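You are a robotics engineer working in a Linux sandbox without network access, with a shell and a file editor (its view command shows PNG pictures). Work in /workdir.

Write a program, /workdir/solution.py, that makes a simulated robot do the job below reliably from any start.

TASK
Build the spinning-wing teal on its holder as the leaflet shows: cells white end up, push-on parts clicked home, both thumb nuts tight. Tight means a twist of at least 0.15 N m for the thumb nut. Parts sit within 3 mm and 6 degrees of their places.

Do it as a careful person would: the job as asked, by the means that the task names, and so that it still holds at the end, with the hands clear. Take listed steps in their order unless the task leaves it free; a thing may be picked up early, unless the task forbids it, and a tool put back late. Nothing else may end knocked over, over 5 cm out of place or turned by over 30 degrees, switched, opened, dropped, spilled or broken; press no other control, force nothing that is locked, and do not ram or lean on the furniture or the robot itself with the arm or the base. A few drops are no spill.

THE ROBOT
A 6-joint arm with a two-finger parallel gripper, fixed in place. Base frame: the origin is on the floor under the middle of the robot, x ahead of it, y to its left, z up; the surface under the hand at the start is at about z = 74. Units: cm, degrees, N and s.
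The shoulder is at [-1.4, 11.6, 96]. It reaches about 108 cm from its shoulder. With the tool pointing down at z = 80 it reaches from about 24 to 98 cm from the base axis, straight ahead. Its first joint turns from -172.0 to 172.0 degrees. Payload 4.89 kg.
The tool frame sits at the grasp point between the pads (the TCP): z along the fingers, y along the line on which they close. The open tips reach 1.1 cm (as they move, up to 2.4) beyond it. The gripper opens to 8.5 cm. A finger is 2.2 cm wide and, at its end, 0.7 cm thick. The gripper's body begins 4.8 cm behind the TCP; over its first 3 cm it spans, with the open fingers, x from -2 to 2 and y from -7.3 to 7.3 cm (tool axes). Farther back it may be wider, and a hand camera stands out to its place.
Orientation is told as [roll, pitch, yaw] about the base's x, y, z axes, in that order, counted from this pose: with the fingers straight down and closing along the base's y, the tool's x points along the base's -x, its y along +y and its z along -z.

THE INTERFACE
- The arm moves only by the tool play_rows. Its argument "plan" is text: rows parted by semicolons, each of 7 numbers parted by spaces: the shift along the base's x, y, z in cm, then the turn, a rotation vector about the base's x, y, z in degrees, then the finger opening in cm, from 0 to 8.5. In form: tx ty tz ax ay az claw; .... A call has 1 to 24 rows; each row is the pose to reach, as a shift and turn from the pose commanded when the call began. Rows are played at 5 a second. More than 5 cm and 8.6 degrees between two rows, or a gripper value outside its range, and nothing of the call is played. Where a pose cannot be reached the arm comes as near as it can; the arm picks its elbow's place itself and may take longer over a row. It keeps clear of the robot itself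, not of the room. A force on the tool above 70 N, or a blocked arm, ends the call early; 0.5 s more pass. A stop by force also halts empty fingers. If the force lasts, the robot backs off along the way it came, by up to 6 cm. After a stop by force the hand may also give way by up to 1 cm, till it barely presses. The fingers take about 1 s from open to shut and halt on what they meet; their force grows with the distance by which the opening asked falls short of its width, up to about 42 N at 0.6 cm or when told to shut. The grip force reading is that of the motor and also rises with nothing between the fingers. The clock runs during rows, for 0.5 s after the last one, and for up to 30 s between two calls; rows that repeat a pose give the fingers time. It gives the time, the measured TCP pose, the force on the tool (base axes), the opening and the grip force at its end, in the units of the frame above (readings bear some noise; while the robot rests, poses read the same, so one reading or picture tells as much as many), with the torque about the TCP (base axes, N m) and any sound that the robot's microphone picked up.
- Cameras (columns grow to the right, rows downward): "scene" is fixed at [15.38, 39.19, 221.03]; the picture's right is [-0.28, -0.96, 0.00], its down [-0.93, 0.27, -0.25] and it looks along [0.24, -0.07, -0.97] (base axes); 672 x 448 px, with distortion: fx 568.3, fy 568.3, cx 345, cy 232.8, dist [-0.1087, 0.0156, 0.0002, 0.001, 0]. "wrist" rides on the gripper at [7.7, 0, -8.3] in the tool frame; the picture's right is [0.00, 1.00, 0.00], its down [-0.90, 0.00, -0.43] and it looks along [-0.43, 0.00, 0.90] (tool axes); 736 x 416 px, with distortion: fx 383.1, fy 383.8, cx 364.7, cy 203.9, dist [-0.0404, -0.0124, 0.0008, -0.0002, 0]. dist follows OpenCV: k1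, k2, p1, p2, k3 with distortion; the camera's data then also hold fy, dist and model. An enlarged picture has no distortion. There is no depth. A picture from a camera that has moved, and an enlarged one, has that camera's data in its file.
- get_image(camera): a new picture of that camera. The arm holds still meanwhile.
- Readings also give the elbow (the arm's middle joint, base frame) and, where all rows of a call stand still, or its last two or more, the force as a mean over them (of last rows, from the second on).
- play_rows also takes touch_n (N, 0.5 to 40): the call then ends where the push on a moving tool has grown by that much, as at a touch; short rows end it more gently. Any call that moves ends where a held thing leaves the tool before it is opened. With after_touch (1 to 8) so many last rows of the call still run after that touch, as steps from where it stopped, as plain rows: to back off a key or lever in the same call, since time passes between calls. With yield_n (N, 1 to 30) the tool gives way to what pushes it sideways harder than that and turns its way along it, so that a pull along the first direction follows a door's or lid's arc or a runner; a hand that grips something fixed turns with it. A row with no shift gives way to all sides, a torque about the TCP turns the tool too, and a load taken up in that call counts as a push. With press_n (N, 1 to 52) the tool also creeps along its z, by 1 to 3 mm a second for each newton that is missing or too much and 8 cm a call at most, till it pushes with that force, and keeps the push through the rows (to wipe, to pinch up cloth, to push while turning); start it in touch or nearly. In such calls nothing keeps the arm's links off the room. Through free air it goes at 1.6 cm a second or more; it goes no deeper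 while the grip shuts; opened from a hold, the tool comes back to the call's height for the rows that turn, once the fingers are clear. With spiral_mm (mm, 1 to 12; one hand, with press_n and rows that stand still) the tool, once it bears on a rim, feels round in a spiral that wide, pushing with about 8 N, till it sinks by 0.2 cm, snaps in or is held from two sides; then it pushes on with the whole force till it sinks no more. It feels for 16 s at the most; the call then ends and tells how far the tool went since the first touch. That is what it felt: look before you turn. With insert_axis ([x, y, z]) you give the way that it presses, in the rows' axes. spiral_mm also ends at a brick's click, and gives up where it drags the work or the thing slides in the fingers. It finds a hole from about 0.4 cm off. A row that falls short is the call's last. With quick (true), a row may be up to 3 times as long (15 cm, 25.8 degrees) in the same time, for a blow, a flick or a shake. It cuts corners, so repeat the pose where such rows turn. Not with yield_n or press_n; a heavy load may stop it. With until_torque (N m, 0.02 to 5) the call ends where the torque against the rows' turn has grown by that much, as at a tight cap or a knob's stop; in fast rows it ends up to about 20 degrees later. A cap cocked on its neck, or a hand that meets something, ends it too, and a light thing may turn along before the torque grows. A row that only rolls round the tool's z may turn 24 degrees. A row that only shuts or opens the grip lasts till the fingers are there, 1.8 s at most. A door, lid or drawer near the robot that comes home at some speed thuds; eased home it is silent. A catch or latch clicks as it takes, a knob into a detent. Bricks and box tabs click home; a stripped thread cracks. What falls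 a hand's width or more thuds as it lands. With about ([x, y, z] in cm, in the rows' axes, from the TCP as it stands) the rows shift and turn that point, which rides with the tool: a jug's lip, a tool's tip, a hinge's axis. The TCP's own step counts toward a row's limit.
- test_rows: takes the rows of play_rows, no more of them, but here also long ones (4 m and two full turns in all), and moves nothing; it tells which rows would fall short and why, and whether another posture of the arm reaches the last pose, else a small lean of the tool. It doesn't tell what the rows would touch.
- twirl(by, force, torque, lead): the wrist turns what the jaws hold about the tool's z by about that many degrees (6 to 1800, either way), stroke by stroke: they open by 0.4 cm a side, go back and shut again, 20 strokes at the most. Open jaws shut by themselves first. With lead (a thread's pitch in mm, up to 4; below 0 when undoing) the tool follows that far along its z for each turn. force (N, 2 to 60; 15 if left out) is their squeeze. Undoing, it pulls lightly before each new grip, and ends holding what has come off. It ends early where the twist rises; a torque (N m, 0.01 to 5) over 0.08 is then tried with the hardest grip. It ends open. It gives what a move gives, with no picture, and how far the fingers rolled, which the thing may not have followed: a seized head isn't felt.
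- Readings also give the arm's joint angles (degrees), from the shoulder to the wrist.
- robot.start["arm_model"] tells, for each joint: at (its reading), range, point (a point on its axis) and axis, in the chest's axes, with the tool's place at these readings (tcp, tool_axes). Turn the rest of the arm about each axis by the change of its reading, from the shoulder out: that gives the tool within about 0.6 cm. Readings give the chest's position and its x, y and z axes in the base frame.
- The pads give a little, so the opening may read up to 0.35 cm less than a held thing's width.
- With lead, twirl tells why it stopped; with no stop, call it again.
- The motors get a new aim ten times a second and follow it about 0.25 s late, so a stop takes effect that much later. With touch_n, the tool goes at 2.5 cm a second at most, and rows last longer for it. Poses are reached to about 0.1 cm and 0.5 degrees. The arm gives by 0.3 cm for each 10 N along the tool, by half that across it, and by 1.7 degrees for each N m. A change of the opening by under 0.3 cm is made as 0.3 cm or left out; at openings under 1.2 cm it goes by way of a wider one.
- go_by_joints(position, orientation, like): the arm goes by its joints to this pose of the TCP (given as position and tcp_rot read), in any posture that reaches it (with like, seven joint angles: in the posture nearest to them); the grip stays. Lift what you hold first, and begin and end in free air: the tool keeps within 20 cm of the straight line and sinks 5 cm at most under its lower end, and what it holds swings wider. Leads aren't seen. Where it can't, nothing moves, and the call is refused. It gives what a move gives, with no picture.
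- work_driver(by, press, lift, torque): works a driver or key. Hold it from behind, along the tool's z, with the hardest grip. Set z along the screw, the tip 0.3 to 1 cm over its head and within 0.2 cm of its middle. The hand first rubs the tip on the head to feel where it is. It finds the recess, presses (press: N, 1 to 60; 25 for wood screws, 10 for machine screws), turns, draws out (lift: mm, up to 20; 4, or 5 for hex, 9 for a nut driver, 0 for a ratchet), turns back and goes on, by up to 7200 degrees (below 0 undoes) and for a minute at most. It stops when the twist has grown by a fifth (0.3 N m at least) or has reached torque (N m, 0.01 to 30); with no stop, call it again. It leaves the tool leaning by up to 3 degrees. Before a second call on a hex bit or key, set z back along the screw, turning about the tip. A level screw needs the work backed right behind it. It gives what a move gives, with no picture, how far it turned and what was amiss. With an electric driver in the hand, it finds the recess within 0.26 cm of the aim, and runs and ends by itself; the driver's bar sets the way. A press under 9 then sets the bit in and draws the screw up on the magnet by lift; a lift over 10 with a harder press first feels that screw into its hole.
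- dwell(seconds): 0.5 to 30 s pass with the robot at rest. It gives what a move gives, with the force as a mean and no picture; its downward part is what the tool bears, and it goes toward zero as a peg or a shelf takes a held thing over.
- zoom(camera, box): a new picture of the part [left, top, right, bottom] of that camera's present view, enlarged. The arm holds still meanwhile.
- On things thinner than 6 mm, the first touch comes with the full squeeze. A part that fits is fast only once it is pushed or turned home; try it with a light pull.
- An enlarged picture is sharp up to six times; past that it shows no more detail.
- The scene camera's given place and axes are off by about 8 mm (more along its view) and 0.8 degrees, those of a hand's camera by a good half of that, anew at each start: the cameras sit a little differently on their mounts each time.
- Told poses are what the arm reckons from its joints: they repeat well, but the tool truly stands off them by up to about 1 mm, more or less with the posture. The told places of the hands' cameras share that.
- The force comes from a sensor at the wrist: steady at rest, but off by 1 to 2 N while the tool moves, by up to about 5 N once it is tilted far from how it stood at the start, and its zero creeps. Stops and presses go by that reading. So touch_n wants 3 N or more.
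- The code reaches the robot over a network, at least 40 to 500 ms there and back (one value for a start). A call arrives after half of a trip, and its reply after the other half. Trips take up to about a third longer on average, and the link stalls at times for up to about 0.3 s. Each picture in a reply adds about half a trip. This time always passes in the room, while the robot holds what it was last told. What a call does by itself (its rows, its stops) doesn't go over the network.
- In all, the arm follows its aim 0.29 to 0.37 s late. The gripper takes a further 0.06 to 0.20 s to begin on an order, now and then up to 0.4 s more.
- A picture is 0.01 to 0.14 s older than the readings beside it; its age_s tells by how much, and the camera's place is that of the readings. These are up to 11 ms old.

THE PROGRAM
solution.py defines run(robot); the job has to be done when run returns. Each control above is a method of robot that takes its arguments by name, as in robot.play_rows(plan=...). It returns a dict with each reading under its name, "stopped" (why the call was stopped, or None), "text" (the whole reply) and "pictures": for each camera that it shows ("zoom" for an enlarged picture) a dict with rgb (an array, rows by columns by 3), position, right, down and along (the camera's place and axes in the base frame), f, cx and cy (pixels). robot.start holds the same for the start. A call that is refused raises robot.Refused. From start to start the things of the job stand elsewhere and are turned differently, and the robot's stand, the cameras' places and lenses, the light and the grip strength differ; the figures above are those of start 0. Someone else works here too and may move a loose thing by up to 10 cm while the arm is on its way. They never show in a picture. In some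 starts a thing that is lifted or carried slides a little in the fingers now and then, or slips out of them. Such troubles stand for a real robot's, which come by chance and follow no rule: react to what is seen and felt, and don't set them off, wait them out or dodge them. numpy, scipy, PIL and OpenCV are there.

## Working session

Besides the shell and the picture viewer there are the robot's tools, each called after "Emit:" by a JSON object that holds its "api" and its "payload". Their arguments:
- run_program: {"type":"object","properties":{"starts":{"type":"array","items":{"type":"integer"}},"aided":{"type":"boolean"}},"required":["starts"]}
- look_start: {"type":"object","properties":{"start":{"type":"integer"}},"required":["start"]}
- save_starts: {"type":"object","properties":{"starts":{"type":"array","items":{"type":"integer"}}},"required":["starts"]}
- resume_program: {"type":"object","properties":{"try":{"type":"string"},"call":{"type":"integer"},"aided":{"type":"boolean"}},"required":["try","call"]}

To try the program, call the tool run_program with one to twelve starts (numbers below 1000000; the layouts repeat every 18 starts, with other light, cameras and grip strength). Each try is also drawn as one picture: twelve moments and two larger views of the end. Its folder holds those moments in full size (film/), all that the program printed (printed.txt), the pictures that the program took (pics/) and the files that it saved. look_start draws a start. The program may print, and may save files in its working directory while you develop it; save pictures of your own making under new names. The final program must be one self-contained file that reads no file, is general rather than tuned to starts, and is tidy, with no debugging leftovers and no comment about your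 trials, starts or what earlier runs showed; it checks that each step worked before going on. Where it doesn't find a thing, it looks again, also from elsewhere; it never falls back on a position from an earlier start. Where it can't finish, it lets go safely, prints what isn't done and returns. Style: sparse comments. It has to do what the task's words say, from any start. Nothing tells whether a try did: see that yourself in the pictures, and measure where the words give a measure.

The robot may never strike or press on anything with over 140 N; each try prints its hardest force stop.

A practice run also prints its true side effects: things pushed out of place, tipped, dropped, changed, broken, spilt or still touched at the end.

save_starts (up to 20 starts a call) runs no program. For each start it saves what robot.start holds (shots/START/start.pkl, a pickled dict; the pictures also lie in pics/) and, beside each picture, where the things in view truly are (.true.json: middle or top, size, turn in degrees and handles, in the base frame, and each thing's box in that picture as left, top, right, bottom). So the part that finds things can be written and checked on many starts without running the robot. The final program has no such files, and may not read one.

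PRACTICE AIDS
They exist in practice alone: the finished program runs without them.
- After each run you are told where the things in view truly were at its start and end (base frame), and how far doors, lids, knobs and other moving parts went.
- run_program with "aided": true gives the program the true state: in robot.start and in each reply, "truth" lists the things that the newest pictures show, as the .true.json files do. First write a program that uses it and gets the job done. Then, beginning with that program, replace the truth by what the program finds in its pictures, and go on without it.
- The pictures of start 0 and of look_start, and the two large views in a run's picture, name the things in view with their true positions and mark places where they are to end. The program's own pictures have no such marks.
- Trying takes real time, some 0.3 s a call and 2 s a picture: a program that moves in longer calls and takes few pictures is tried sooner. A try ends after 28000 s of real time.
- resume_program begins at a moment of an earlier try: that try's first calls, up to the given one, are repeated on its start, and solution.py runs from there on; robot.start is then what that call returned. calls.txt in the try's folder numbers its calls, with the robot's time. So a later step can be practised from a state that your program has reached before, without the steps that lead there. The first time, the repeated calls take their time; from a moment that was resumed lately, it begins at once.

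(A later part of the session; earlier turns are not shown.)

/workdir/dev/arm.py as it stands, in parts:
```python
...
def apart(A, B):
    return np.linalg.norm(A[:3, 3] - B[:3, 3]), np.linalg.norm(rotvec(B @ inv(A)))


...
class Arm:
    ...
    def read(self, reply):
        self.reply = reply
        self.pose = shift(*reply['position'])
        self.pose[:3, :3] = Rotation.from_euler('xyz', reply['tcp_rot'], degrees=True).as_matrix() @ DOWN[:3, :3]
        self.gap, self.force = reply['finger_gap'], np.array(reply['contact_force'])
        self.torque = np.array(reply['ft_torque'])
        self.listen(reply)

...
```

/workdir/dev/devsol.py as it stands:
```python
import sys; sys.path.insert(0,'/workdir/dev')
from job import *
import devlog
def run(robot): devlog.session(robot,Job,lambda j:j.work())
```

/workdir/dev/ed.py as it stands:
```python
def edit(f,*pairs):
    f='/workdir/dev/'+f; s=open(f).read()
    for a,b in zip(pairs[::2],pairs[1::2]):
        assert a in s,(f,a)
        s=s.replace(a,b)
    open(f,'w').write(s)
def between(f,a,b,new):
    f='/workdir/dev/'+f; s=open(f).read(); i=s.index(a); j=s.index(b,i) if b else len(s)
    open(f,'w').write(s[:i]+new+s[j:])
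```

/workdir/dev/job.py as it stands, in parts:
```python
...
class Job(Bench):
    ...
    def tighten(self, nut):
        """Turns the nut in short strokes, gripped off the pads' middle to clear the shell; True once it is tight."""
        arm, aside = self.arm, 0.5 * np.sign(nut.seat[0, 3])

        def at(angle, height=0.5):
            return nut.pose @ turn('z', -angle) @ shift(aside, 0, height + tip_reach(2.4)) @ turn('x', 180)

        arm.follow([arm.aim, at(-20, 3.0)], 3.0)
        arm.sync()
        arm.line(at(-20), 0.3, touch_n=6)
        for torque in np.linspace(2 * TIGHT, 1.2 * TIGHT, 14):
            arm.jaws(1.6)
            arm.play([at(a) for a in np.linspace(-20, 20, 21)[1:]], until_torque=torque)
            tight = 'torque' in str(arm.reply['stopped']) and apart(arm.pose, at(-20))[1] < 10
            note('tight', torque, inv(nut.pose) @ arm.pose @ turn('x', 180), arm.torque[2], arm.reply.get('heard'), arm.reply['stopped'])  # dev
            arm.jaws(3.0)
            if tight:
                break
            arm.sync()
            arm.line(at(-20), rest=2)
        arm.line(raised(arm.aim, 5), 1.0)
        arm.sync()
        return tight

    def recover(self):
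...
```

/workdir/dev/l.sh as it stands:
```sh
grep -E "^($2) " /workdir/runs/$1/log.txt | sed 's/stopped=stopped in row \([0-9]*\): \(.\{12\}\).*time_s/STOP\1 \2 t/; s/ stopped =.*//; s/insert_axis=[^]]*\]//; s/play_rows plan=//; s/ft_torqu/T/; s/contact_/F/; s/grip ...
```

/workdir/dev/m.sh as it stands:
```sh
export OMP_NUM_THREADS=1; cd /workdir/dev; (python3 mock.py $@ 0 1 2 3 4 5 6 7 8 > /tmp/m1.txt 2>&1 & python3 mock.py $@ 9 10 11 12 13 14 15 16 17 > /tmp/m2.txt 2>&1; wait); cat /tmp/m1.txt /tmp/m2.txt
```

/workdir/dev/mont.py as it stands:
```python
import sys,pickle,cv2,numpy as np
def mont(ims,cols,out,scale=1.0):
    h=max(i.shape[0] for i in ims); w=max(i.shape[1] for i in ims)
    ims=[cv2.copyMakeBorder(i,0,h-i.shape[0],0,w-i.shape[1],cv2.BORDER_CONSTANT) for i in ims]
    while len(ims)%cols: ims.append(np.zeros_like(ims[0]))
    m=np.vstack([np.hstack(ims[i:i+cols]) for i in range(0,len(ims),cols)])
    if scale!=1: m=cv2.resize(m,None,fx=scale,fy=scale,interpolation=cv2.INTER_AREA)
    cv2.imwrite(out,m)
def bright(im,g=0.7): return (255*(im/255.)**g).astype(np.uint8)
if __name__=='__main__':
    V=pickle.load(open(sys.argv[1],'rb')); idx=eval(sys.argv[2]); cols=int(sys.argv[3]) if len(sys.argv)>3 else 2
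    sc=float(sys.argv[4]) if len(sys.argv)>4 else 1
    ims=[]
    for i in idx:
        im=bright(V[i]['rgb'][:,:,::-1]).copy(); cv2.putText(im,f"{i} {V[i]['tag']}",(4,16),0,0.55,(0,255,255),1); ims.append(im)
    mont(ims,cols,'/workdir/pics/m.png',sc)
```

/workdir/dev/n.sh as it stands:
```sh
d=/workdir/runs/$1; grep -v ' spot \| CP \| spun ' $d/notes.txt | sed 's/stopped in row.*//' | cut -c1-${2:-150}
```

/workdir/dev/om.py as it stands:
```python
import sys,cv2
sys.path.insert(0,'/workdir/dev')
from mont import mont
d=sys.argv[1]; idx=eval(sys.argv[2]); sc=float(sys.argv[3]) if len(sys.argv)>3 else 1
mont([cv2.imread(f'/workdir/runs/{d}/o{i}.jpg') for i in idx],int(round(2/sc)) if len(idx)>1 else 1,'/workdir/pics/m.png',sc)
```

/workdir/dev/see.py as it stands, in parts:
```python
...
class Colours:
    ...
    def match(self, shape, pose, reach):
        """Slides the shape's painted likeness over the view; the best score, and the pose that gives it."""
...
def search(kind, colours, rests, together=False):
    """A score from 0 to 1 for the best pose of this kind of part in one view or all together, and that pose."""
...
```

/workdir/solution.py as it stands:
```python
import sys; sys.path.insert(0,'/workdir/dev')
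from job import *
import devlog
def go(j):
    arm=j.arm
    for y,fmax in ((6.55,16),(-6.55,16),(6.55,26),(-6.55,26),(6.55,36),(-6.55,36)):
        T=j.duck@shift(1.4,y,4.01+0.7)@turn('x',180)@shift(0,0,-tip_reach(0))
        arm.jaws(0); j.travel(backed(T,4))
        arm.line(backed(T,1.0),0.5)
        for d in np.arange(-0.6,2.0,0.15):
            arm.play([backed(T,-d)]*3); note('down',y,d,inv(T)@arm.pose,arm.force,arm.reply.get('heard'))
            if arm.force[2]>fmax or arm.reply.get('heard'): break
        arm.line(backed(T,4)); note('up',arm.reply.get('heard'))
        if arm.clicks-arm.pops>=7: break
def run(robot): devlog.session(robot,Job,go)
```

```bash
cd /workdir/dev; python3 - <<'E'
from ed import *
edit('job.py',
"arm, aside = self.arm, 0.5 * np.sign(nut.seat[0, 3])","arm, aside, stops = self.arm, 0.5 * np.sign(nut.seat[0, 3]), 0",
"            tight = 'torque' in str(arm.reply['stopped']) and apart(arm.pose, at(-20))[1] < 10\n",
"            stops = stops + 1 if 'torque' in str(arm.reply['stopped']) else 0\n",
"            if tight:\n","            if stops == 3:\n",
"        return tight\n","        return stops > 1\n")
E
sh m.sh > /tmp/mm.txt; grep -c 'wing$' /tmp/mm.txt; grep '~\|TROUBLE\|REACH\|Error' /tmp/mm.txt; cp devsol.py ../solution.py
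cat > sum.py <<'E'
"""summary of runs: python3 dev/sum.py 033"""
import sys,glob,re
for d in sorted(glob.glob(f'/workdir/runs/{sys.argv[1]}_*')):
    L=open(d+'/notes.txt',errors='ignore').read().split('\n'); cur=''; ev=[]
    for l in L:
        m=re.match(r'\d+ held (.*?) [\d.]+ <',l)
        if m: cur=m.group(1).split()[-1][:4] if 'shell' not in m.group(1) else m.group(1)[:4]
        n=l.split(' ')[0]
        if 'SLIPPED' in l: ev.append(n+':slip '+re.search('SLIPPED (.*?) <',l).group(1))
        elif re.search('STOPPED|TROUBLE|EXC|room for',l): ev.append(l[:70])
        elif ' spiral ' in l: ev.append(n+':spiral '+cur)
        elif ' press ' in l and cur!='tail': ev.append(n+':press '+cur)
        elif ' clicks ' in l: ev.append(l.split(' ',1)[1])
        m=re.match(r'\d+ (placed|locate|inspect|held) (.*?) ([\d.]+) [<N]',l)
        if m and float(m.group(3))<0.55: ev.append(f'{n}:{m.group(1)} {m.group(2)} {m.group(3)}')
    log=open(d+'/log.txt',errors='ignore').read()
    for w in ('pop','crack','out of r','leant'):
        if w in log: ev.append(w+'x%d'%log.count(w))
    print(d.split('_')[-1],'touch',sum(' touch ' in l for l in L),'tight',sum(' tight ' in l for l in L),'|','; '.join(dict.fromkeys(ev)))
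E
python3 sum.py 030 | cut -c1-420
```

```text
18
start18 touch 14 tight 4 | clicks 7 7
start24 touch 17 tight 18 | 44:slip rear cell; 120:locate receiver 0.52; 149:spiral rece; 177:held rear cell 0.23; 282:spiral nut; 413:spiral nut; 564:slip left wing; 580:held left wing 0.43; 602:spiral wing; clicks 7 7
start25 touch 13 tight 5 | 140:slip battery bridge; clicks 7 7
start26 touch 14 tight 5 | 145:slip rear cell; 159:slip rear cell; 192 STOPPED <46.37 0.93 82.06|32.8 122.5 -17.1> None; 294:locate front thumb nut 0.00; clicks 7 7; out of rx1
start27 touch 13 tight 12 | 23:locate receiver 0.53; clicks 7 7
start29 touch 13 tight 4 | clicks 7 7
start30 touch 13 tight 15 | 45:slip belly shell; 98:locate receiver 0.00; 109:locate receiver 0.52; 210:held back shell 0.23; 244:slip front thumb nut; 531:held right wing 0.54; clicks 7 7
start32 touch 13 tight 4 | 29:slip belly shell; 76:locate receiver 0.54; 437:held right wing 0.54; clicks 7 7
start33 touch 13 tight 5 | clicks 7 7
start35 touch 14 tight 8 | 86:slip wing motor; 106:held wing motor 0.44; 161:slip battery bridge; 209:held tail 0.53; 232:slip back shell; 252:held back shell 0.24; 561:spiral wing; 570:press wing; 575:press wing; clicks 6 7; 576 TROUBLE a push-on part was not heard to click home; popx3
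start49 touch 14 tight 5 | 28 STOPPED <35.90 25.48 87.69|2.9 154.8 41.2> None; 459:press wing; 464:press wing; clicks 6 7; 465 TROUBLE a push-on part was not heard to click home; popx3; out of rx5
start52 touch 13 tight 13 | 141:held battery bridge 0.53; clicks 7 7
```

Emit:
{"api": "run_program", "payload": {"starts": [37,38,39,40,41,46,67,53,44,48,51,42]}}

```text
start 37: the program ran to its end; ended at 1109 s after 507 calls; force stops 0; side effects: none; picture: runs/033_start37/film.png
truly, at the start (base frame, cm): battery cell middle [61.2, 41.7, 75.6], turned -128.0 degrees; battery cell middle [73.1, 76.8, 75.6], turned -125.0 degrees; teal tail middle [77.9, 29.9, 74.4], turned -86.0 degrees; back shell middle [77.5, 55.0, 77.2], turned -179.0 degrees; belly shell middle [47.3, 30.1, 78.5], turned -76.0 degrees; wing motor middle [47.4, 7.3, 76.2], turned -129.0 degrees; battery bridge middle [72.9, 40.0, 74.5], turned -11.0 degrees; remote receiver middle [79.2, 19.0, 74.6], turned 171.0 degrees; thumb nut middle [58.0, 60.5, 74.7], turned -54.0 degrees; thumb nut middle [48.6, 57.6, 74.7], turned 16.0 degrees; teal head middle [62.1, 10.9, 75.7], turned 97.0 degrees; decoy wing middle [54.2, -9.2, 76.0], turned 1.0 degrees; decoy wing middle [65.3, -9.0, 76.0], turned 0.0 degrees; leaflet middle [97.1, 22.7, 87.3], turned -89.0 degrees
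truly, at the end (base frame, cm): teal tail middle [77.0, 24.0, 81.5], turned 180.0 degrees; back shell middle [64.9, 24.1, 85.2], turned 179.0 degrees; belly shell middle [64.6, 24.0, 82.5], turned 180.0 degrees; thumb nut middle [74.6, 24.0, 85.2], turned -128.0 degrees; thumb nut middle [58.0, 24.1, 86.4], turned -62.0 degrees; teal head middle [52.1, 24.1, 86.4], turned 180.0 degrees; decoy wing middle [63.2, 38.1, 82.0], turned 180.0 degrees; decoy wing middle [63.1, 10.0, 82.0], turned 0.0 degrees; leaflet middle [97.1, 22.7, 87.3], turned -89.0 degrees
All parts are in place.

start 38: the program ran to its end; ended at 1163 s after 534 calls; force stops 0; side effects: none; picture: runs/033_start38/film.png
truly, at the start (base frame, cm): battery cell middle [41.1, 25.7, 75.6], turned 40.0 degrees; battery cell middle [52.9, 81.3, 75.6], turned -151.0 degrees; teal tail middle [71.2, -0.3, 74.4], turned 175.0 degrees; back shell middle [62.7, 60.0, 77.2], turned 169.0 degrees; belly shell middle [59.3, 41.4, 78.5], turned -14.0 degrees; wing motor middle [66.2, 20.7, 76.2], turned -75.0 degrees; battery bridge middle [42.4, 62.4, 74.5], turned -55.0 degrees; remote receiver middle [66.3, 12.2, 74.6], turned -45.0 degrees; thumb nut middle [63.4, 71.8, 74.7], turned 171.0 degrees; thumb nut middle [66.7, 76.8, 74.7], turned 2.0 degrees; teal head middle [79.5, 21.4, 75.7], turned 91.0 degrees; decoy wing middle [49.1, -2.8, 76.0], turned 1.0 degrees; decoy wing middle [59.2, -2.3, 76.0], turned -3.0 degrees
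truly, at the end (base frame, cm): teal tail middle [72.0, 29.0, 81.5], turned 180.0 degrees; back shell middle [59.8, 28.9, 85.2], turned -180.0 degrees; belly shell middle [59.6, 29.0, 82.5], turned -180.0 degrees; thumb nut middle [53.0, 29.0, 86.4], turned 99.0 degrees; thumb nut middle [69.6, 29.0, 85.2], turned -67.0 degrees; teal head middle [47.0, 29.0, 86.4], turned 176.0 degrees; decoy wing middle [49.1, -2.8, 76.0], turned 1.0 degrees; decoy wing middle [59.2, -2.3, 76.0], turned -3.0 degrees
Not done: the head is not home
Not in place: head, right wing, left wing

start 39: the program ran to its end; ended at 1359 s after 637 calls; force stops 0; side effects: none; picture: runs/033_start39/film.png
truly, at the start (base frame, cm): battery cell middle [52.7, 29.9, 75.6], turned 163.0 degrees; battery cell middle [54.4, 64.9, 75.6], turned 49.0 degrees; teal tail middle [77.9, 24.7, 74.4], turned -95.0 degrees; back shell middle [73.3, 73.9, 77.2], turned -175.0 degrees; belly shell middle [61.6, 50.3, 78.5], turned -164.0 degrees; wing motor middle [80.0, 1.9, 76.2], turned -68.0 degrees; battery bridge middle [49.5, 72.9, 74.5], turned -100.0 degrees; remote receiver middle [56.1, 18.7, 74.6], turned -120.0 degrees; thumb nut middle [82.4, 55.2, 74.7], turned 94.0 degrees; thumb nut middle [49.4, 66.1, 74.7], turned -6.0 degrees; teal head middle [80.5, 34.6, 75.7], turned 6.0 degrees; decoy wing middle [54.3, -4.0, 76.0], turned 0.0 degrees; decoy wing middle [63.7, -1.9, 76.0], turned -2.0 degrees
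truly, at the end (base frame, cm): teal tail middle [77.0, 29.0, 81.5], turned 179.0 degrees; back shell middle [64.9, 29.1, 85.2], turned 180.0 degrees; belly shell middle [64.6, 29.0, 82.5], turned 180.0 degrees; thumb nut middle [58.0, 29.0, 86.4], turned 45.0 degrees; thumb nut middle [74.6, 29.0, 85.2], turned -104.0 degrees; teal head middle [52.0, 29.1, 86.4], turned 179.0 degrees; decoy wing middle [63.3, 43.1, 82.0], turned 180.0 degrees; decoy wing middle [63.1, 14.9, 82.0], turned 0.0 degrees; leaflet middle [98.1, 31.3, 87.3], turned -90.0 degrees
All parts are in place.

start 40: the program ran to its end; ended at 553 s after 226 calls; force stops 0; side effects: none; picture: runs/033_start40/film.png
truly, at the start (base frame, cm): battery cell middle [46.1, 18.6, 75.6], turned -173.0 degrees; battery cell middle [41.9, 59.4, 75.6], turned -57.0 degrees; teal tail middle [41.1, -17.1, 74.4], turned -58.0 degrees; back shell middle [60.9, 49.5, 77.2], turned -179.0 degrees; belly shell middle [55.1, 33.1, 78.5], turned -10.0 degrees; wing motor middle [52.8, 11.0, 76.2], turned -87.0 degrees; battery bridge middle [55.7, 65.4, 74.5], turned -126.0 degrees; remote receiver middle [76.1, 15.8, 74.6], turned -145.0 degrees; thumb nut middle [66.5, 60.9, 74.7], turned 123.0 degrees; thumb nut middle [73.2, 60.2, 74.7], turned 138.0 degrees; teal head middle [75.1, -9.1, 75.7], turned 172.0 degrees; decoy wing middle [49.8, -12.6, 76.0], turned -2.0 degrees; decoy wing middle [60.3, -14.0, 76.0], turned 0.0 degrees
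truly, at the end (base frame, cm): teal tail middle [72.0, 19.0, 81.5], turned -180.0 degrees; back shell middle [59.9, 19.0, 85.2], turned 180.0 degrees; belly shell middle [59.6, 19.0, 82.5], turned 180.0 degrees; thumb nut middle [66.5, 60.9, 74.7], turned 123.0 degrees; thumb nut middle [73.2, 60.2, 74.7], turned 138.0 degrees; teal head middle [75.1, -9.1, 75.7], turned 172.0 degrees; decoy wing middle [49.8, -12.6, 76.0], turned -2.0 degrees; decoy wing middle [60.3, -14.0, 76.0], turned 0.0 degrees; leaflet middle [92.5, 10.8, 87.3], turned -91.0 degrees
Not done: the back shell is not home
Not in place: back shell, front thumb nut, rear thumb nut, head, right wing, left wing

start 41: the program ran to its end; ended at 1165 s after 522 calls; force stops 0; side effects: none; picture: runs/033_start41/film.png
truly, at the start (base frame, cm): battery cell middle [34.8, 35.2, 75.6], turned -59.0 degrees; battery cell middle [38.3, 69.4, 75.6], turned -41.0 degrees; teal tail middle [37.1, 4.5, 74.4], turned -15.0 degrees; back shell middle [62.6, 52.0, 77.2], turned -168.0 degrees; belly shell middle [54.5, 27.9, 78.5], turned -175.0 degrees; wing motor middle [47.9, 2.8, 76.2], turned -64.0 degrees; battery bridge middle [39.3, 62.4, 74.5], turned -178.0 degrees; remote receiver middle [34.8, -11.6, 74.6], turned -143.0 degrees; thumb nut middle [48.4, 67.6, 74.7], turned -62.0 degrees; thumb nut middle [70.5, 67.3, 74.7], turned 75.0 degrees; teal head middle [69.1, 8.1, 75.7], turned 124.0 degrees; decoy wing middle [44.3, -14.0, 76.0], turned 0.0 degrees; decoy wing middle [53.8, -14.5, 76.0], turned -1.0 degrees
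truly, at the end (base frame, cm): teal tail middle [67.0, 19.0, 81.5], turned 180.0 degrees; back shell middle [54.8, 19.1, 85.2], turned 180.0 degrees; belly shell middle [54.6, 19.0, 82.5], turned 180.0 degrees; thumb nut middle [64.6, 19.0, 85.2], turned -143.0 degrees; thumb nut middle [48.0, 19.0, 86.4], turned 7.0 degrees; teal head middle [42.0, 19.1, 86.4], turned 180.0 degrees; decoy wing middle [53.3, 5.0, 82.0], turned 1.0 degrees; decoy wing middle [53.0, 33.1, 82.0], turned -179.0 degrees; leaflet middle [87.5, 16.7, 87.3], turned -92.0 degrees
All parts are in place.

start 46: the program ran to its end; ended at 1239 s after 541 calls; force stops 0; side effects: none; picture: runs/033_start46/film.png
truly, at the start (base frame, cm): battery cell middle [64.1, 19.0, 75.6], turned -6.0 degrees; battery cell middle [63.5, 63.3, 75.6], turned -88.0 degrees; teal tail middle [68.7, -20.0, 74.4], turned 179.0 degrees; back shell middle [57.1, 45.8, 77.2], turned -2.0 degrees; belly shell middle [55.3, 31.6, 78.5], turned 176.0 degrees; wing motor middle [49.0, 5.0, 76.2], turned -66.0 degrees; battery bridge middle [38.3, 57.3, 74.5], turned -5.0 degrees; remote receiver middle [36.1, 24.8, 74.6], turned 126.0 degrees; thumb nut middle [37.8, 48.0, 74.7], turned 147.0 degrees; thumb nut middle [34.0, 66.7, 74.7], turned -69.0 degrees; teal head middle [71.3, 14.4, 75.7], turned -172.0 degrees; decoy wing middle [44.9, -17.5, 76.0], turned 5.0 degrees; decoy wing middle [55.3, -19.0, 76.0], turned 0.0 degrees; leaflet middle [87.0, 10.8, 87.3], turned -90.0 degrees
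truly, at the end (base frame, cm): teal tail middle [67.0, 14.0, 81.5], turned 180.0 degrees; back shell middle [54.8, 14.1, 85.2], turned -180.0 degrees; belly shell middle [54.6, 14.0, 82.5], turned -180.0 degrees; thumb nut middle [48.0, 14.0, 86.4], turned 84.0 degrees; thumb nut middle [64.6, 14.0, 85.2], turned -154.0 degrees; teal head middle [42.0, 14.1, 86.4], turned 179.0 degrees; decoy wing middle [53.2, -0.1, 82.0], turned 0.0 degrees; decoy wing middle [53.2, 28.1, 82.0], turned -180.0 degrees; leaflet middle [87.0, 10.8, 87.3], turned -90.0 degrees
All parts are in place.

start 67: the program ran to its end; ended at 826 s after 378 calls; force stops 0; side effects: none; picture: runs/033_start67/film.png
truly, at the start (base frame, cm): battery cell middle [33.7, 14.8, 75.6], turned -140.0 degrees; battery cell middle [37.0, 54.6, 75.6], turned 66.0 degrees; teal tail middle [56.9, -7.5, 74.4], turned -17.0 degrees; back shell middle [51.3, 39.0, 77.2], turned -180.0 degrees; belly shell middle [44.1, 25.0, 78.5], turned 7.0 degrees; wing motor middle [42.9, -6.6, 76.2], turned -119.0 degrees; battery bridge middle [48.5, 55.4, 74.5], turned -171.0 degrees; remote receiver middle [31.9, -11.5, 74.6], turned -104.0 degrees; thumb nut middle [70.4, 36.7, 74.7], turned -22.0 degrees; thumb nut middle [43.8, 47.7, 74.7], turned 105.0 degrees; teal head middle [37.9, 7.0, 75.7], turned 56.0 degrees; decoy wing middle [40.0, -21.8, 76.0], turned 2.0 degrees; decoy wing middle [50.3, -24.0, 76.0], turned 0.0 degrees; leaflet middle [74.6, 2.2, 87.3], turned -97.0 degrees
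truly, at the end (base frame, cm): teal tail middle [62.1, 8.9, 81.5], turned 179.0 degrees; back shell middle [49.9, 9.0, 85.2], turned -180.0 degrees; belly shell middle [49.6, 9.0, 82.5], turned 180.0 degrees; thumb nut middle [70.4, 36.7, 74.7], turned -22.0 degrees; thumb nut middle [43.0, 9.0, 86.4], turned 23.0 degrees; teal head middle [30.1, 36.1, 76.6], turned -46.0 degrees; decoy wing middle [40.0, -21.8, 76.0], turned 2.0 degrees; decoy wing middle [50.3, -24.0, 76.0], turned 0.0 degrees; leaflet middle [74.6, 2.2, 87.3], turned -97.0 degrees
Not done: the front thumb nut is not home
Not in place: front thumb nut, rear thumb nut, head, right wing, left wing

start 53: the program ran to its end; ended at 132 s after 45 calls; force stops 0; side effects: none; picture: runs/033_start53/film.png
truly, at the start (base frame, cm): battery cell middle [38.3, 38.3, 75.6], turned -21.0 degrees; battery cell middle [42.3, 55.2, 75.6], turned -100.0 degrees; teal tail middle [49.8, 8.4, 74.4], turned 34.0 degrees; back shell middle [54.8, 60.7, 77.2], turned 81.0 degrees; belly shell middle [62.8, 34.9, 78.5], turned -12.0 degrees; wing motor middle [44.0, 0.5, 76.2], turned -92.0 degrees; battery bridge middle [41.1, 64.7, 74.5], turned 112.0 degrees; remote receiver middle [60.7, 10.4, 74.6], turned 36.0 degrees; thumb nut middle [41.9, 46.7, 74.7], turned -40.0 degrees; thumb nut middle [82.0, 57.5, 74.7], turned -130.0 degrees; teal head middle [68.9, 9.5, 75.7], turned -82.0 degrees; decoy wing middle [49.3, -14.0, 76.0], turned 0.0 degrees; decoy wing middle [60.5, -13.1, 76.0], turned -6.0 degrees
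truly, at the end (base frame, cm): battery cell middle [38.3, 38.3, 75.6], turned -21.0 degrees; teal tail middle [49.8, 8.4, 74.4], turned 34.0 degrees; belly shell middle [62.8, 34.9, 78.5], turned -12.0 degrees; wing motor middle [44.0, 0.5, 76.2], turned -92.0 degrees; battery bridge middle [41.1, 64.7, 74.5], turned 112.0 degrees; remote receiver middle [77.3, -8.1, 74.6], turned 32.0 degrees; teal head middle [68.9, 9.5, 75.7], turned -81.0 degrees; decoy wing middle [49.3, -14.0, 76.0], turned 0.0 degrees; decoy wing middle [60.5, -13.1, 76.0], turned -6.0 degrees; leaflet middle [90.7, 11.7, 87.3], turned -93.0 degrees
Not done: there is no way to take the receiver
Not in place: belly shell, wing motor, receiver, front cell, rear cell, battery bridge, tail, back shell, front thumb nut, rear thumb nut, head, right wing, left wing

start 44: the program ran to its end; ended at 1009 s after 488 calls; force stops 0; side effects: none; picture: runs/033_start44/film.png
truly, at the start (base frame, cm): battery cell middle [35.4, 8.5, 75.6], turned 52.0 degrees; battery cell middle [38.2, 62.3, 75.6], turned -15.0 degrees; teal tail middle [65.0, 20.3, 74.4], turned -162.0 degrees; back shell middle [53.4, 49.9, 77.2], turned -178.0 degrees; belly shell middle [47.5, 32.3, 78.5], turned -171.0 degrees; wing motor middle [60.6, 9.6, 76.2], turned -27.0 degrees; battery bridge middle [35.3, 50.6, 74.5], turned 159.0 degrees; remote receiver middle [65.8, 30.9, 74.6], turned 84.0 degrees; thumb nut middle [36.9, 69.0, 74.7], turned 122.0 degrees; thumb nut middle [59.5, 65.6, 74.7], turned 168.0 degrees; teal head middle [60.3, -2.8, 75.7], turned 13.0 degrees; decoy wing middle [39.0, -12.8, 76.0], turned 0.0 degrees; decoy wing middle [49.5, -11.6, 76.0], turned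 -1.0 degrees
truly, at the end (base frame, cm): teal tail middle [62.0, 19.1, 81.5], turned -179.0 degrees; back shell middle [49.9, 19.0, 85.2], turned 180.0 degrees; belly shell middle [49.6, 19.0, 82.5], turned -180.0 degrees; thumb nut middle [59.6, 19.0, 85.2], turned 37.0 degrees; thumb nut middle [43.0, 19.0, 86.4], turned 48.0 degrees; teal head middle [37.1, 19.0, 86.4], turned -180.0 degrees; decoy wing middle [48.2, 4.9, 82.0], turned 0.0 degrees; decoy wing middle [48.2, 33.1, 82.0], turned 180.0 degrees; leaflet middle [82.6, 20.6, 87.3], turned -92.0 degrees
All parts are in place.

start 48: the program ran to its end; ended at 1087 s after 480 calls; force stops 0; side effects: none; picture: runs/033_start48/film.png
truly, at the start (base frame, cm): battery cell middle [35.4, 7.1, 75.6], turned 75.0 degrees; battery cell middle [56.7, 59.4, 75.6], turned -61.0 degrees; teal tail middle [47.2, 2.7, 74.4], turned 91.0 degrees; back shell middle [56.2, 47.2, 77.2], turned 174.0 degrees; belly shell middle [50.6, 30.0, 78.5], turned -180.0 degrees; wing motor middle [45.8, 14.1, 76.2], turned -106.0 degrees; battery bridge middle [35.5, 42.6, 74.5], turned -25.0 degrees; remote receiver middle [57.2, 2.9, 74.6], turned -179.0 degrees; thumb nut middle [38.3, 59.1, 74.7], turned -75.0 degrees; thumb nut middle [66.0, 62.5, 74.7], turned 87.0 degrees; teal head middle [77.3, -15.6, 75.7], turned -166.0 degrees; decoy wing middle [45.6, -19.2, 76.0], turned 4.0 degrees; decoy wing middle [55.3, -19.0, 76.0], turned 0.0 degrees; leaflet middle [82.9, 13.3, 87.3], turned -79.0 degrees
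truly, at the end (base frame, cm): teal tail middle [67.0, 14.0, 81.5], turned 179.0 degrees; back shell middle [54.9, 14.0, 85.2], turned -180.0 degrees; belly shell middle [54.6, 14.0, 82.5], turned -180.0 degrees; thumb nut middle [48.0, 14.0, 86.4], turned -147.0 degrees; thumb nut middle [64.6, 14.0, 85.2], turned 18.0 degrees; teal head middle [42.0, 13.9, 86.4], turned 180.0 degrees; decoy wing middle [53.2, 0.0, 82.0], turned 0.0 degrees; decoy wing middle [53.2, 28.1, 82.0], turned -180.0 degrees; leaflet middle [82.9, 13.3, 87.3], turned -79.0 degrees
All parts are in place.

start 51: the program ran to its end; ended at 981 s after 464 calls; force stops 0; side effects: none; picture: runs/033_start51/film.png
truly, at the start (base frame, cm): battery cell middle [33.2, 39.6, 75.6], turned -34.0 degrees; battery cell middle [46.7, 55.7, 75.6], turned -124.0 degrees; teal tail middle [65.6, 1.7, 74.4], turned 122.0 degrees; back shell middle [52.2, 43.4, 77.2], turned -178.0 degrees; belly shell middle [39.3, 21.5, 78.5], turned 61.0 degrees; wing motor middle [55.8, 0.1, 76.2], turned -167.0 degrees; battery bridge middle [63.9, 56.3, 74.5], turned -21.0 degrees; remote receiver middle [66.0, 20.1, 74.6], turned 145.0 degrees; thumb nut middle [40.7, 54.7, 74.7], turned 37.0 degrees; thumb nut middle [41.1, 60.8, 74.7], turned 34.0 degrees; teal head middle [63.8, 28.5, 75.7], turned 28.0 degrees; decoy wing middle [39.6, -17.8, 76.0], turned 0.0 degrees; decoy wing middle [50.4, -17.9, 76.0], turned -2.0 degrees
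truly, at the end (base frame, cm): teal tail middle [62.1, 13.9, 81.5], turned 180.0 degrees; back shell middle [49.9, 14.0, 85.2], turned 179.0 degrees; belly shell middle [49.6, 14.0, 82.5], turned -180.0 degrees; thumb nut middle [43.0, 14.0, 86.4], turned -34.0 degrees; thumb nut middle [59.6, 14.0, 85.2], turned -39.0 degrees; teal head middle [37.0, 14.1, 86.4], turned -180.0 degrees; decoy wing middle [48.2, -0.1, 82.0], turned 0.0 degrees; decoy wing middle [48.2, 28.1, 82.0], turned -180.0 degrees; leaflet middle [81.7, 14.0, 87.3], turned -90.0 degrees
All parts are in place.

start 42: the program ran to its end; ended at 978 s after 496 calls; force stops 0; side effects: none; picture: runs/033_start42/film.png
truly, at the start (base frame, cm): battery cell middle [57.6, 14.0, 75.6], turned 23.0 degrees; battery cell middle [60.1, 56.3, 75.6], turned -78.0 degrees; teal tail middle [50.8, 13.2, 74.4], turned 113.0 degrees; back shell middle [68.6, 42.1, 77.2], turned -180.0 degrees; belly shell middle [56.1, 25.5, 78.5], turned 179.0 degrees; wing motor middle [60.3, 0.2, 76.2], turned -117.0 degrees; battery bridge middle [52.0, 53.4, 74.5], turned 17.0 degrees; remote receiver middle [45.8, -8.5, 74.6], turned 125.0 degrees; thumb nut middle [76.3, 51.5, 74.7], turned 112.0 degrees; thumb nut middle [45.3, 42.6, 74.7], turned 28.0 degrees; teal head middle [75.5, 7.7, 75.7], turned -142.0 degrees; decoy wing middle [54.3, -24.0, 76.0], turned 0.0 degrees; decoy wing middle [65.3, -24.0, 76.0], turned 0.0 degrees; leaflet middle [92.3, 12.5, 87.3], turned -89.0 degrees
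truly, at the end (base frame, cm): teal tail middle [77.1, 9.1, 81.5], turned -179.0 degrees; back shell middle [64.9, 9.0, 85.2], turned -179.0 degrees; belly shell middle [64.6, 9.0, 82.5], turned -180.0 degrees; thumb nut middle [74.6, 9.1, 85.2], turned 54.0 degrees; thumb nut middle [58.0, 9.0, 86.4], turned -26.0 degrees; teal head middle [52.1, 8.8, 86.4], turned -180.0 degrees; decoy wing middle [63.1, 23.1, 82.0], turned -180.0 degrees; decoy wing middle [63.3, -5.0, 82.0], turned 0.0 degrees; leaflet middle [92.3, 12.5, 87.3], turned -89.0 degrees
All parts are in place.
```

```bash
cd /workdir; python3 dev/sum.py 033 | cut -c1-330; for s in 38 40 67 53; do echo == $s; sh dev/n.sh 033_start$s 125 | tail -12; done
```

```text
start37 touch 15 tight 6 | 74:locate receiver 0.53; 479:slip left wing; clicks 7 0 0
start38 touch 13 tight 6 | 28:slip wing motor; 81:slip wing motor; 120:slip receiver; 159:spiral rece; 520:spiral head; 531:press head; 533:placed head 0.38; 533 TROUBLE the head is not home
start39 touch 16 tight 6 | 83:spiral bell; 136:slip receiver; 373:slip rear thumb nut; 410:slip rear thumb nut; 429:spiral nut; 520:slip head; 536:held head 0.35; 569:slip right wing; 586:held right wing 0.37; clicks 7 0 0
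start40 touch 8 tight 0 | 223:press back; 225 TROUBLE the back shell is not home
start41 touch 16 tight 9 | 59:locate receiver 0.53; 211:slip front thumb nut; 493:slip left wing; 509:held left wing 0.50; clicks 7 0 0
start42 touch 16 tight 6 | clicks 7 0 0
start44 touch 17 tight 6 | 220:slip front thumb nut; clicks 7 0 0
start46 touch 14 tight 7 | 107:locate receiver 0.52; 241:slip front thumb nut; 444:slip head; clicks 7 0 0
start48 touch 16 tight 6 | 120:spiral rece; clicks 7 0 0
start51 touch 16 tight 6 | clicks 7 0 0
start53 touch 0 tight 0 | 32:slip receiver; 44 TROUBLE there is no way to take the receiver
start67 touch 16 tight 14 | 24:locate head 0.45; 78:locate receiver 0.53; 377 TROUBLE the front thumb nut is not home
== 38
509 locate head 0.73 <0.01 0.01 0.04|-0.0 -0.0 -0.3> #86
512 pick head -0.03 <0.01 0.01 -0.04|0.3 0.0 -0.0> [-0.50 0.90 1.30]
516 held head 0.76 <0.01 0.05 -0.03|-0.8 -0.2 0.0> free 0.75 <0.03 0.05 -0.05|-0.8 0.0 0.0> #87
516 mark 0.77 <0.03 0.11 0.01|0.0 -0.0 0.0> #88
518 touch <-0.06 -0.02 1.43|-0.1 0.2 0.1> 5 [-0.70 1.40 1.80] None
519 touch <-0.00 -0.05 0.56|-0.1 0.3 0.1> 14 [0.30 1.50 2.20] None
520 spiral <0.31 -0.29 0.40|1.2 0.1 0.8> [0.00 -0.60 2.00] None 
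522 push 24 <0.18 -0.34 -0.30|0.1 0.5 -0.1> [-1.50 -3.00 19.30] None
524 push 32 <0.04 -0.28 -0.89|0.2 0.9 -0.1> [-2.70 -4.20 20.60] None
531 press <-0.12 -0.09 0.23|0.2 -0.3 -0.1> [-6.90 -1.10 33.90] snap
533 placed head 0.38 <0.04 -0.09 0.09|0.1 0.2 0.0> #89
533 TROUBLE the head is not home
== 40
193 touch <-0.00 0.00 0.64|-0.0 -0.0 -0.0> 5 [0.20 0.10 1.10] None
200 press <0.01 -0.01 0.06|0.1 -0.3 0.1> [0.10 0.60 1.00] None
202 placed tail 0.90 <-0.00 0.01 -0.08|-0.0 0.1 0.4> #47
206 belly 0.92 <-0.00 0.01 -0.02|0.0 0.0 0.0> #48
206 belly 0.92 <-0.00 0.01 -0.02|0.0 0.0 0.0> #49
208 locate back shell 0.80 <0.01 0.04 -0.01|-0.1 -0.0 0.1> #50
211 pick back shell -0.01 <-0.07 -0.03 -0.04|0.2 -0.2 -0.0> [-0.60 0.30 0.80]
214 held back shell 0.79 <0.02 0.00 0.01|-0.2 -0.0 -0.0> free 0.78 <0.02 0.00 0.02|-0.2 0.1 -0.0> #51
216 touch <-0.09 0.04 0.34|-0.1 0.1 -0.0> 5 [-0.30 0.40 -1.00] None
223 press <-0.01 0.02 -0.17|-0.1 0.2 0.1> [0.00 0.30 1.40] None
225 placed back shell 0.86 <-0.03 0.03 0.01|-0.1 -0.1 0.0> #52
225 TROUBLE the back shell is not home
== 67
334 tight 0.27 <0.46 -0.09 2.93|0.2 -0.0 -20.0> 0.12 None None
338 tight 0.26 <0.44 -0.01 2.94|-0.1 0.3 -9.9> -0.04 None 
342 tight 0.25 <0.45 -0.09 2.88|0.2 0.1 -19.7> 0.15 None None
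346 tight 0.24 <0.46 0.16 2.89|0.1 -0.0 17.4> -0.11 None 
350 tight 0.24 <0.41 -0.06 2.88|0.2 0.1 -19.5> 0.18 None None
354 tight 0.23 <0.47 0.16 2.94|0.1 -0.2 18.5> -0.08 None 
358 tight 0.22 <0.47 0.16 2.93|0.1 -0.1 19.0> -0.08 None 
362 tight 0.21 <0.43 -0.08 2.92|-0.0 0.0 -19.6> 0.18 None None
366 tight 0.20 <0.38 -0.06 2.86|0.3 -0.0 -19.4> 0.20 None None
370 tight 0.19 <0.48 -0.11 2.91|-0.0 -0.2 -19.7> 0.18 None None
374 tight 0.18 <0.38 0.13 2.87|-0.1 -0.1 18.4> -0.08 None 
377 TROUBLE the front thumb nut is not home
== 53
24 ends -0.51 <58.87 9.10 74.56|-28.2 86.8 28.2> #2
24 clear receiver
27 locate receiver 0.82 <0.05 -0.01 0.02|0.1 -0.0 -0.0> #3
30 pick receiver 0.00 <0.06 0.03 0.00|-0.1 0.2 -0.2> [0.30 1.30 -1.60]
32 SLIPPED receiver <58.81 5.86 88.96|64.2 137.1 57.1> 
41 inspect receiver 0.82 <79.13 -9.53 74.68|-105.7 35.8 105.8> #4
41 inspect receiver 0.82 <79.13 -9.53 74.68|-105.7 35.8 105.8> #5
41 clear receiver
43 locate receiver 0.59 <0.01 -0.08 0.05|0.0 0.0 0.0> #6
44 ends 0.08 <79.14 -9.44 74.64|-105.7 35.9 105.7> #7
44 clear receiver
44 TROUBLE there is no way to take the receiver
```

```bash
cd /workdir; sh dev/n.sh 033_start67 125 | sed -n '/placed front thumb/,$p' | head -6; grep -a ' spun ' runs/033_start67/notes.txt | awk '{printf "%s ",$3}'; echo; grep -a 'until_torque' runs/033_start67/log.txt | sed 's/play_rows plan=20 rows last.*until_//; s/stopped=stopped in row \([0-9]*\): \(.\{30\}\).*time_s/STOP\1 t/; s/position.*tcp_rot/r/; s/stopped =.*//; s/, / /g' | cut -c1-170; for r in runs/033_*; do grep -ah 'until_torque' $r/log.txt | head -1 | grep -o 'grip_for=[0-9.]*'; done | tr '\n' ' '; for r in runs/03[03]_*; do sed -n '/held head/,/placed head/p' $r/notes.txt | grep -a 'touch\|spiral\|push\|mark' | cut -d' ' -f2- | sed 's/\[.*\]//; s/stopped.*//'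 | tr '\n' ';' | cut -c1-260; echo; done; python3 dev/om.py 033_start53 "[4,5,6,7]"
```

```text
253 placed front thumb nut 0.95 <0.06 0.06 -0.02|-0.0 0.2 -0.1> #59
322 tight 0.30 <0.50 -0.00 2.90|-0.0 -0.4 -5.0> -0.07 None 
326 tight 0.29 <0.49 -0.10 2.92|0.3 0.2 -19.5> 0.14 None None
330 tight 0.28 <0.43 -0.08 2.82|-0.0 -0.1 -19.8> 0.12 None None
334 tight 0.27 <0.46 -0.09 2.93|0.2 -0.0 -20.0> 0.12 None None
338 tight 0.26 <0.44 -0.01 2.94|-0.1 0.3 -9.9> -0.04 None 
0.61 0.50 0.44 0.35 0.27 0.16 0.11 0.03 0.02 
322 torque=0.3 -> STOP14 t=687.2 r=[-0.1 0.4 -5.5] contact_=[-0.7 0.0 1.0] ft_torqu=[-0.03 -0.07 -0.07] finger_g=2.33 grip_for=18.4 
326 torque=0.2907692307692308 -> time_s=698.4 r=[-0.4 -0.2 -20.0] contact_=[-0.4 -5.0 0.7] ft_torqu=[0.01 0.0 0.14] finger_g=2.4 grip_for=21.2
330 torque=0.2815384615384615 -> time_s=710.4 r=[-0.1 0.1 -20.3] contact_=[-0.9 -4.7 1.4] ft_torqu=[0.0 -0.18 0.12] finger_g=2.4 grip_for=20.9
334 torque=0.2723076923076923 -> time_s=723.6 r=[-0.3 0.0 -20.5] contact_=[-1.7 -8.6 1.2] ft_torqu=[-0.08 -0.1 0.12] finger_g=2.4 grip_for=23.4
338 torque=0.2630769230769231 -> STOP16 t=734.5 r=[0.0 -0.3 -10.4] contact_=[-0.7 -0.7 1.4] ft_torqu=[-0.02 -0.01 -0.04] finger_g=2.33 grip_for=19.1 
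342 torque=0.25384615384615383 -> time_s=746.5 r=[-0.3 -0.1 -20.2] contact_=[-0.7 -5.1 0.5] ft_torqu=[-0.1 -0.03 0.15] finger_g=2.35 grip_for=21.2
346 torque=0.24461538461538462 -> STOP3 t=753.9 r=[-0.2 0.1 16.9] contact_=[-1.0 -0.1 0.9] ft_torqu=[0.0 -0.08 -0.11] finger_g=2.35 grip_for=23.6 
350 torque=0.2353846153846154 -> time_s=764.7 r=[-0.3 -0.1 -20.0] contact_=[-0.4 -4.2 1.2] ft_torqu=[-0.11 0.0 0.18] finger_g=2.35 grip_for=21.4
354 torque=0.22615384615384615 -> STOP3 t=771.8 r=[-0.1 0.3 18.0] contact_=[-0.3 -0.1 1.1] ft_torqu=[-0.04 -0.06 -0.08] finger_g=2.35 grip_for=23.5 
358 torque=0.2169230769230769 -> STOP3 t=777.6 r=[-0.2 0.2 18.5] contact_=[-0.8 0.2 1.1] ft_torqu=[-0.01 -0.1 -0.08] finger_g=2.35 grip_for=20.3 
362 torque=0.20769230769230768 -> time_s=788.4 r=[-0.1 0.0 -20.1] contact_=[1.3 -3.7 0.9] ft_torqu=[0.02 -0.11 0.18] finger_g=2.35 grip_for=21.0
366 torque=0.19846153846153847 -> time_s=799.9 r=[-0.4 0.0 -19.9] contact_=[0.4 -5.4 1.0] ft_torqu=[-0.05 0.04 0.2] finger_g=2.35 grip_for=20.5
370 torque=0.18923076923076923 -> time_s=811.9 r=[-0.1 0.2 -20.2] contact_=[-0.1 -4.5 1.1] ft_torqu=[-0.11 0.03 0.18] finger_g=2.35 grip_for=20.8
374 torque=0.18 -> STOP3 t=819.1 r=[0.0 0.2 17.9] contact_=[-0.6 -1.1 0.8] ft_torqu=[0.02 -0.07 -0.08] finger_g=2.33 grip_for=20.3 
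grip_for=36.2 grip_for=25.0 grip_for=21.8 grip_for=19.5 grip_for=26.1 grip_for=25.9 grip_for=22.2 grip_for=28.6 grip_for=28.1 grip_for=18.4 mark 0.79 <0.10 0.05 0.01|-0.0 -0.0 -0.1> #68;touch <0.00 0.08 1.29|0.1 0.0 0.4>  None;push 24 <0.02 -0.04 -0.01|-0.5 0.0 0.4>  snap;

touch <0.08 -0.02 0.05|-0.1 0.5 0.3>  None;push 24 <0.07 -0.03 -0.08|-0.2 0.5 0.3>  snap;mark 0.66 <0.07 -0.03 -0.01|0.0 0.0 0.0> #23;touch <0.03 -0.03 0.08|0.1 0.1 -0.1>  None;push 24 <0.06 -0.03 -0.04|0.1 0.1 -0.1>  snap;mark 0.85 <0.08 -0.03 -0.04|-0.0 0.0 

mark 0.80 <-0.04 -0.02 0.01|-0.0 -0.0 -0.1> #66;touch <0.00 -0.00 1.49|-0.2 -0.2 -0.2>  None;push 24 <0.10 -0.15 0.12|-0.7 -0.5 -0.0>  snap;

mark 0.72 <0.07 0.05 -0.01|-0.0 0.0 -0.1> #82;touch <-0.11 -0.02 1.28|0.0 0.1 0.0>  None;push 24 <-0.03 -0.03 0.04|-0.1 -0.1 0.1>  snap;

mark 0.73 <0.01 -0.03 0.01|0.0 -0.0 0.0> #67;touch <-0.01 0.01 1.37|-0.1 -0.1 0.2>  None;push 24 <0.01 0.03 0.02|-0.1 0.0 0.1>  snap;

mark 0.80 <0.01 -0.00 0.01|-0.0 -0.0 -0.1> #71;touch <-0.01 0.03 1.26|-0.1 -0.0 -0.1>  None;push 24 <0.04 -0.03 0.06|-0.3 0.1 -0.1>  snap;

mark 0.70 <-0.00 0.01 -0.02|-0.0 0.0 -0.0> #82;touch <-0.00 -0.00 0.94|0.0 0.4 -0.1>  None;push 24 <-0.02 -0.04 0.09|-0.2 0.4 -0.1>  snap;

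mark 0.75 <-0.00 -0.02 -0.01|-0.0 0.0 -0.0> #66;touch <0.01 0.01 1.25|0.1 0.3 -0.4>  None;push 24 <-0.07 -0.05 -0.24|-0.2 0.5 -0.5>  snap;

mark 0.78 <0.03 0.06 0.00|-0.0 -0.0 -0.0> #63;touch <0.01 0.01 1.28|-0.1 -0.2 -0.1>  None;push 24 <0.01 -0.04 -0.01|-0.2 -0.2 -0.1>  snap;

touch <0.00 -0.03 0.10|-0.1 0.2 0.1>  None;push 24 <-0.04 0.00 -0.03|-0.1 0.2 0.1>  snap;mark 0.81 <-0.03 0.01 0.01|-0.0 0.0 -0.0> #23;touch <0.02 -0.04 0.12|0.1 0.2 -0.3>  None;push 24 <0.00 -0.04 0.00|-0.0 0.1 -0.3>  snap;mark 0.92 <-0.03 -0.02 0.01|-0.0 0.0

touch <-0.03 0.01 0.13|0.2 0.0 -0.1>  None;push 24 <0.02 0.03 -0.03|0.4 0.1 -0.1>  snap;mark 0.80 <-0.01 -0.02 0.00|-0.0 0.0 -0.0> #12;touch <-0.01 0.04 0.13|0.3 -0.1 -0.2>  None;push 24 <0.02 0.00 -0.00|0.1 -0.1 -0.2>  snap;mark 0.90 <-0.01 -0.04 0.00|-0.0 0.

mark 0.66 <0.01 0.08 -0.01|-0.0 0.0 0.1> #63;touch <0.04 0.04 0.88|0.2 -0.1 0.1>  None;push 24 <0.02 -0.08 -0.02|-0.3 0.1 0.1>  snap;

mark 0.75 <-0.03 -0.02 -0.00|-0.0 -0.0 -0.0> #71;touch <-0.03 0.04 1.24|-0.2 0.1 -0.1> 5  None;touch <-0.03 0.05 0.49|-0.2 0.2 -0.1> 14  None;push 24 <-0.02 -0.03 0.05|-0.6 0.4 -0.1>  snap;

mark 0.77 <0.03 0.11 0.01|0.0 -0.0 0.0> #88;touch <-0.06 -0.02 1.43|-0.1 0.2 0.1> 5  None;touch <-0.00 -0.05 0.56|-0.1 0.3 0.1> 14  None;spiral <0.31 -0.29 0.40|1.2 0.1 0.8>  None ;push 24 <0.18 -0.34 -0.30|0.1 0.5 -0.1>  None;push 32 <0.04 -0.28 -0.89|0.2 0.9

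touch <-0.07 -0.07 0.83|-0.1 0.2 -0.2> 5  None;touch <-0.04 -0.07 0.78|-0.1 0.3 -0.1> 14  None;spiral <-0.01 0.01 0.08|0.0 0.2 -0.2>  None ;push 24 <0.03 -0.00 -0.04|0.0 0.2 -0.2>  snap;mark 0.76 <-0.00 -0.01 0.00|-0.0 0.1 -0.0> #20;touch <-0.00 -0.01 0.11|0.2


mark 0.70 <0.04 -0.03 -0.02|-0.0 0.0 0.0> #70;touch <0.02 -0.00 1.23|0.2 -0.0 -0.1> 5  None;touch <0.02 0.03 0.40|0.2 -0.0 -0.1> 14  None;push 24 <-0.01 0.00 -0.09|-0.2 0.2 -0.1>  snap;

touch <-0.09 -0.05 0.84|-0.2 0.2 0.1> 5  None;touch <-0.04 -0.01 0.11|0.0 0.2 0.1> 14  None;push 24 <0.04 -0.00 -0.02|-0.1 0.2 0.1>  snap;mark 0.80 <0.00 -0.00 0.01|0.0 0.1 -0.0> #24;touch <-0.01 0.03 0.12|-0.1 -0.0 -0.1> 5  None;push 24 <-0.01 -0.00 0.02|-0.1

mark 0.70 <-0.00 -0.06 0.00|-0.0 -0.0 -0.1> #68;touch <0.03 0.05 1.20|0.2 0.2 0.3> 5  None;touch <-0.01 0.03 0.46|0.1 0.2 0.3> 14  None;push 24 <0.02 -0.01 0.02|-0.2 0.4 0.4>  snap;

touch <-0.03 -0.01 0.11|-0.2 0.1 0.1> 5  None;push 24 <-0.04 0.05 -0.03|-0.2 0.1 0.2>  snap;mark 0.74 <-0.05 0.02 -0.00|-0.0 0.0 0.0> #20;touch <0.02 0.04 0.13|-0.0 0.3 0.1> 5  None;push 24 <-0.02 -0.00 -0.00|-0.0 0.3 0.1>  snap;mark 0.92 <-0.04 0.01 -0.01|-0.

mark 0.74 <0.01 0.06 -0.01|0.0 0.0 0.1> #67;touch <0.01 -0.03 1.27|-0.0 -0.1 -0.2> 5  None;touch <0.02 -0.00 0.42|-0.0 -0.0 -0.2> 14  None;push 24 <0.02 0.00 0.01|-0.2 -0.1 -0.3>  snap;

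mark 0.73 <0.03 -0.08 0.00|-0.0 -0.0 -0.2> #63;touch <0.02 0.00 0.87|-0.1 0.1 0.2> 5  None;touch <0.02 -0.00 0.45|0.0 0.1 0.2> 14  None;push 24 <-0.01 -0.02 0.02|-0.2 0.1 0.2>  snap;


touch <-0.02 0.04 0.80|-0.0 -0.1 -0.2> 5  None;touch <-0.06 0.02 0.10|-0.0 0.0 -0.2> 14  None;push 24 <0.03 -0.00 -0.01|-0.1 -0.1 -0.1>  snap;mark 0.75 <-0.01 -0.02 -0.01|-0.0 0.0 0.0> #12;touch <0.05 0.03 0.72|0.3 -0.3 0.2> 5  None;touch <0.02 0.03 0.12|0.1 -
```

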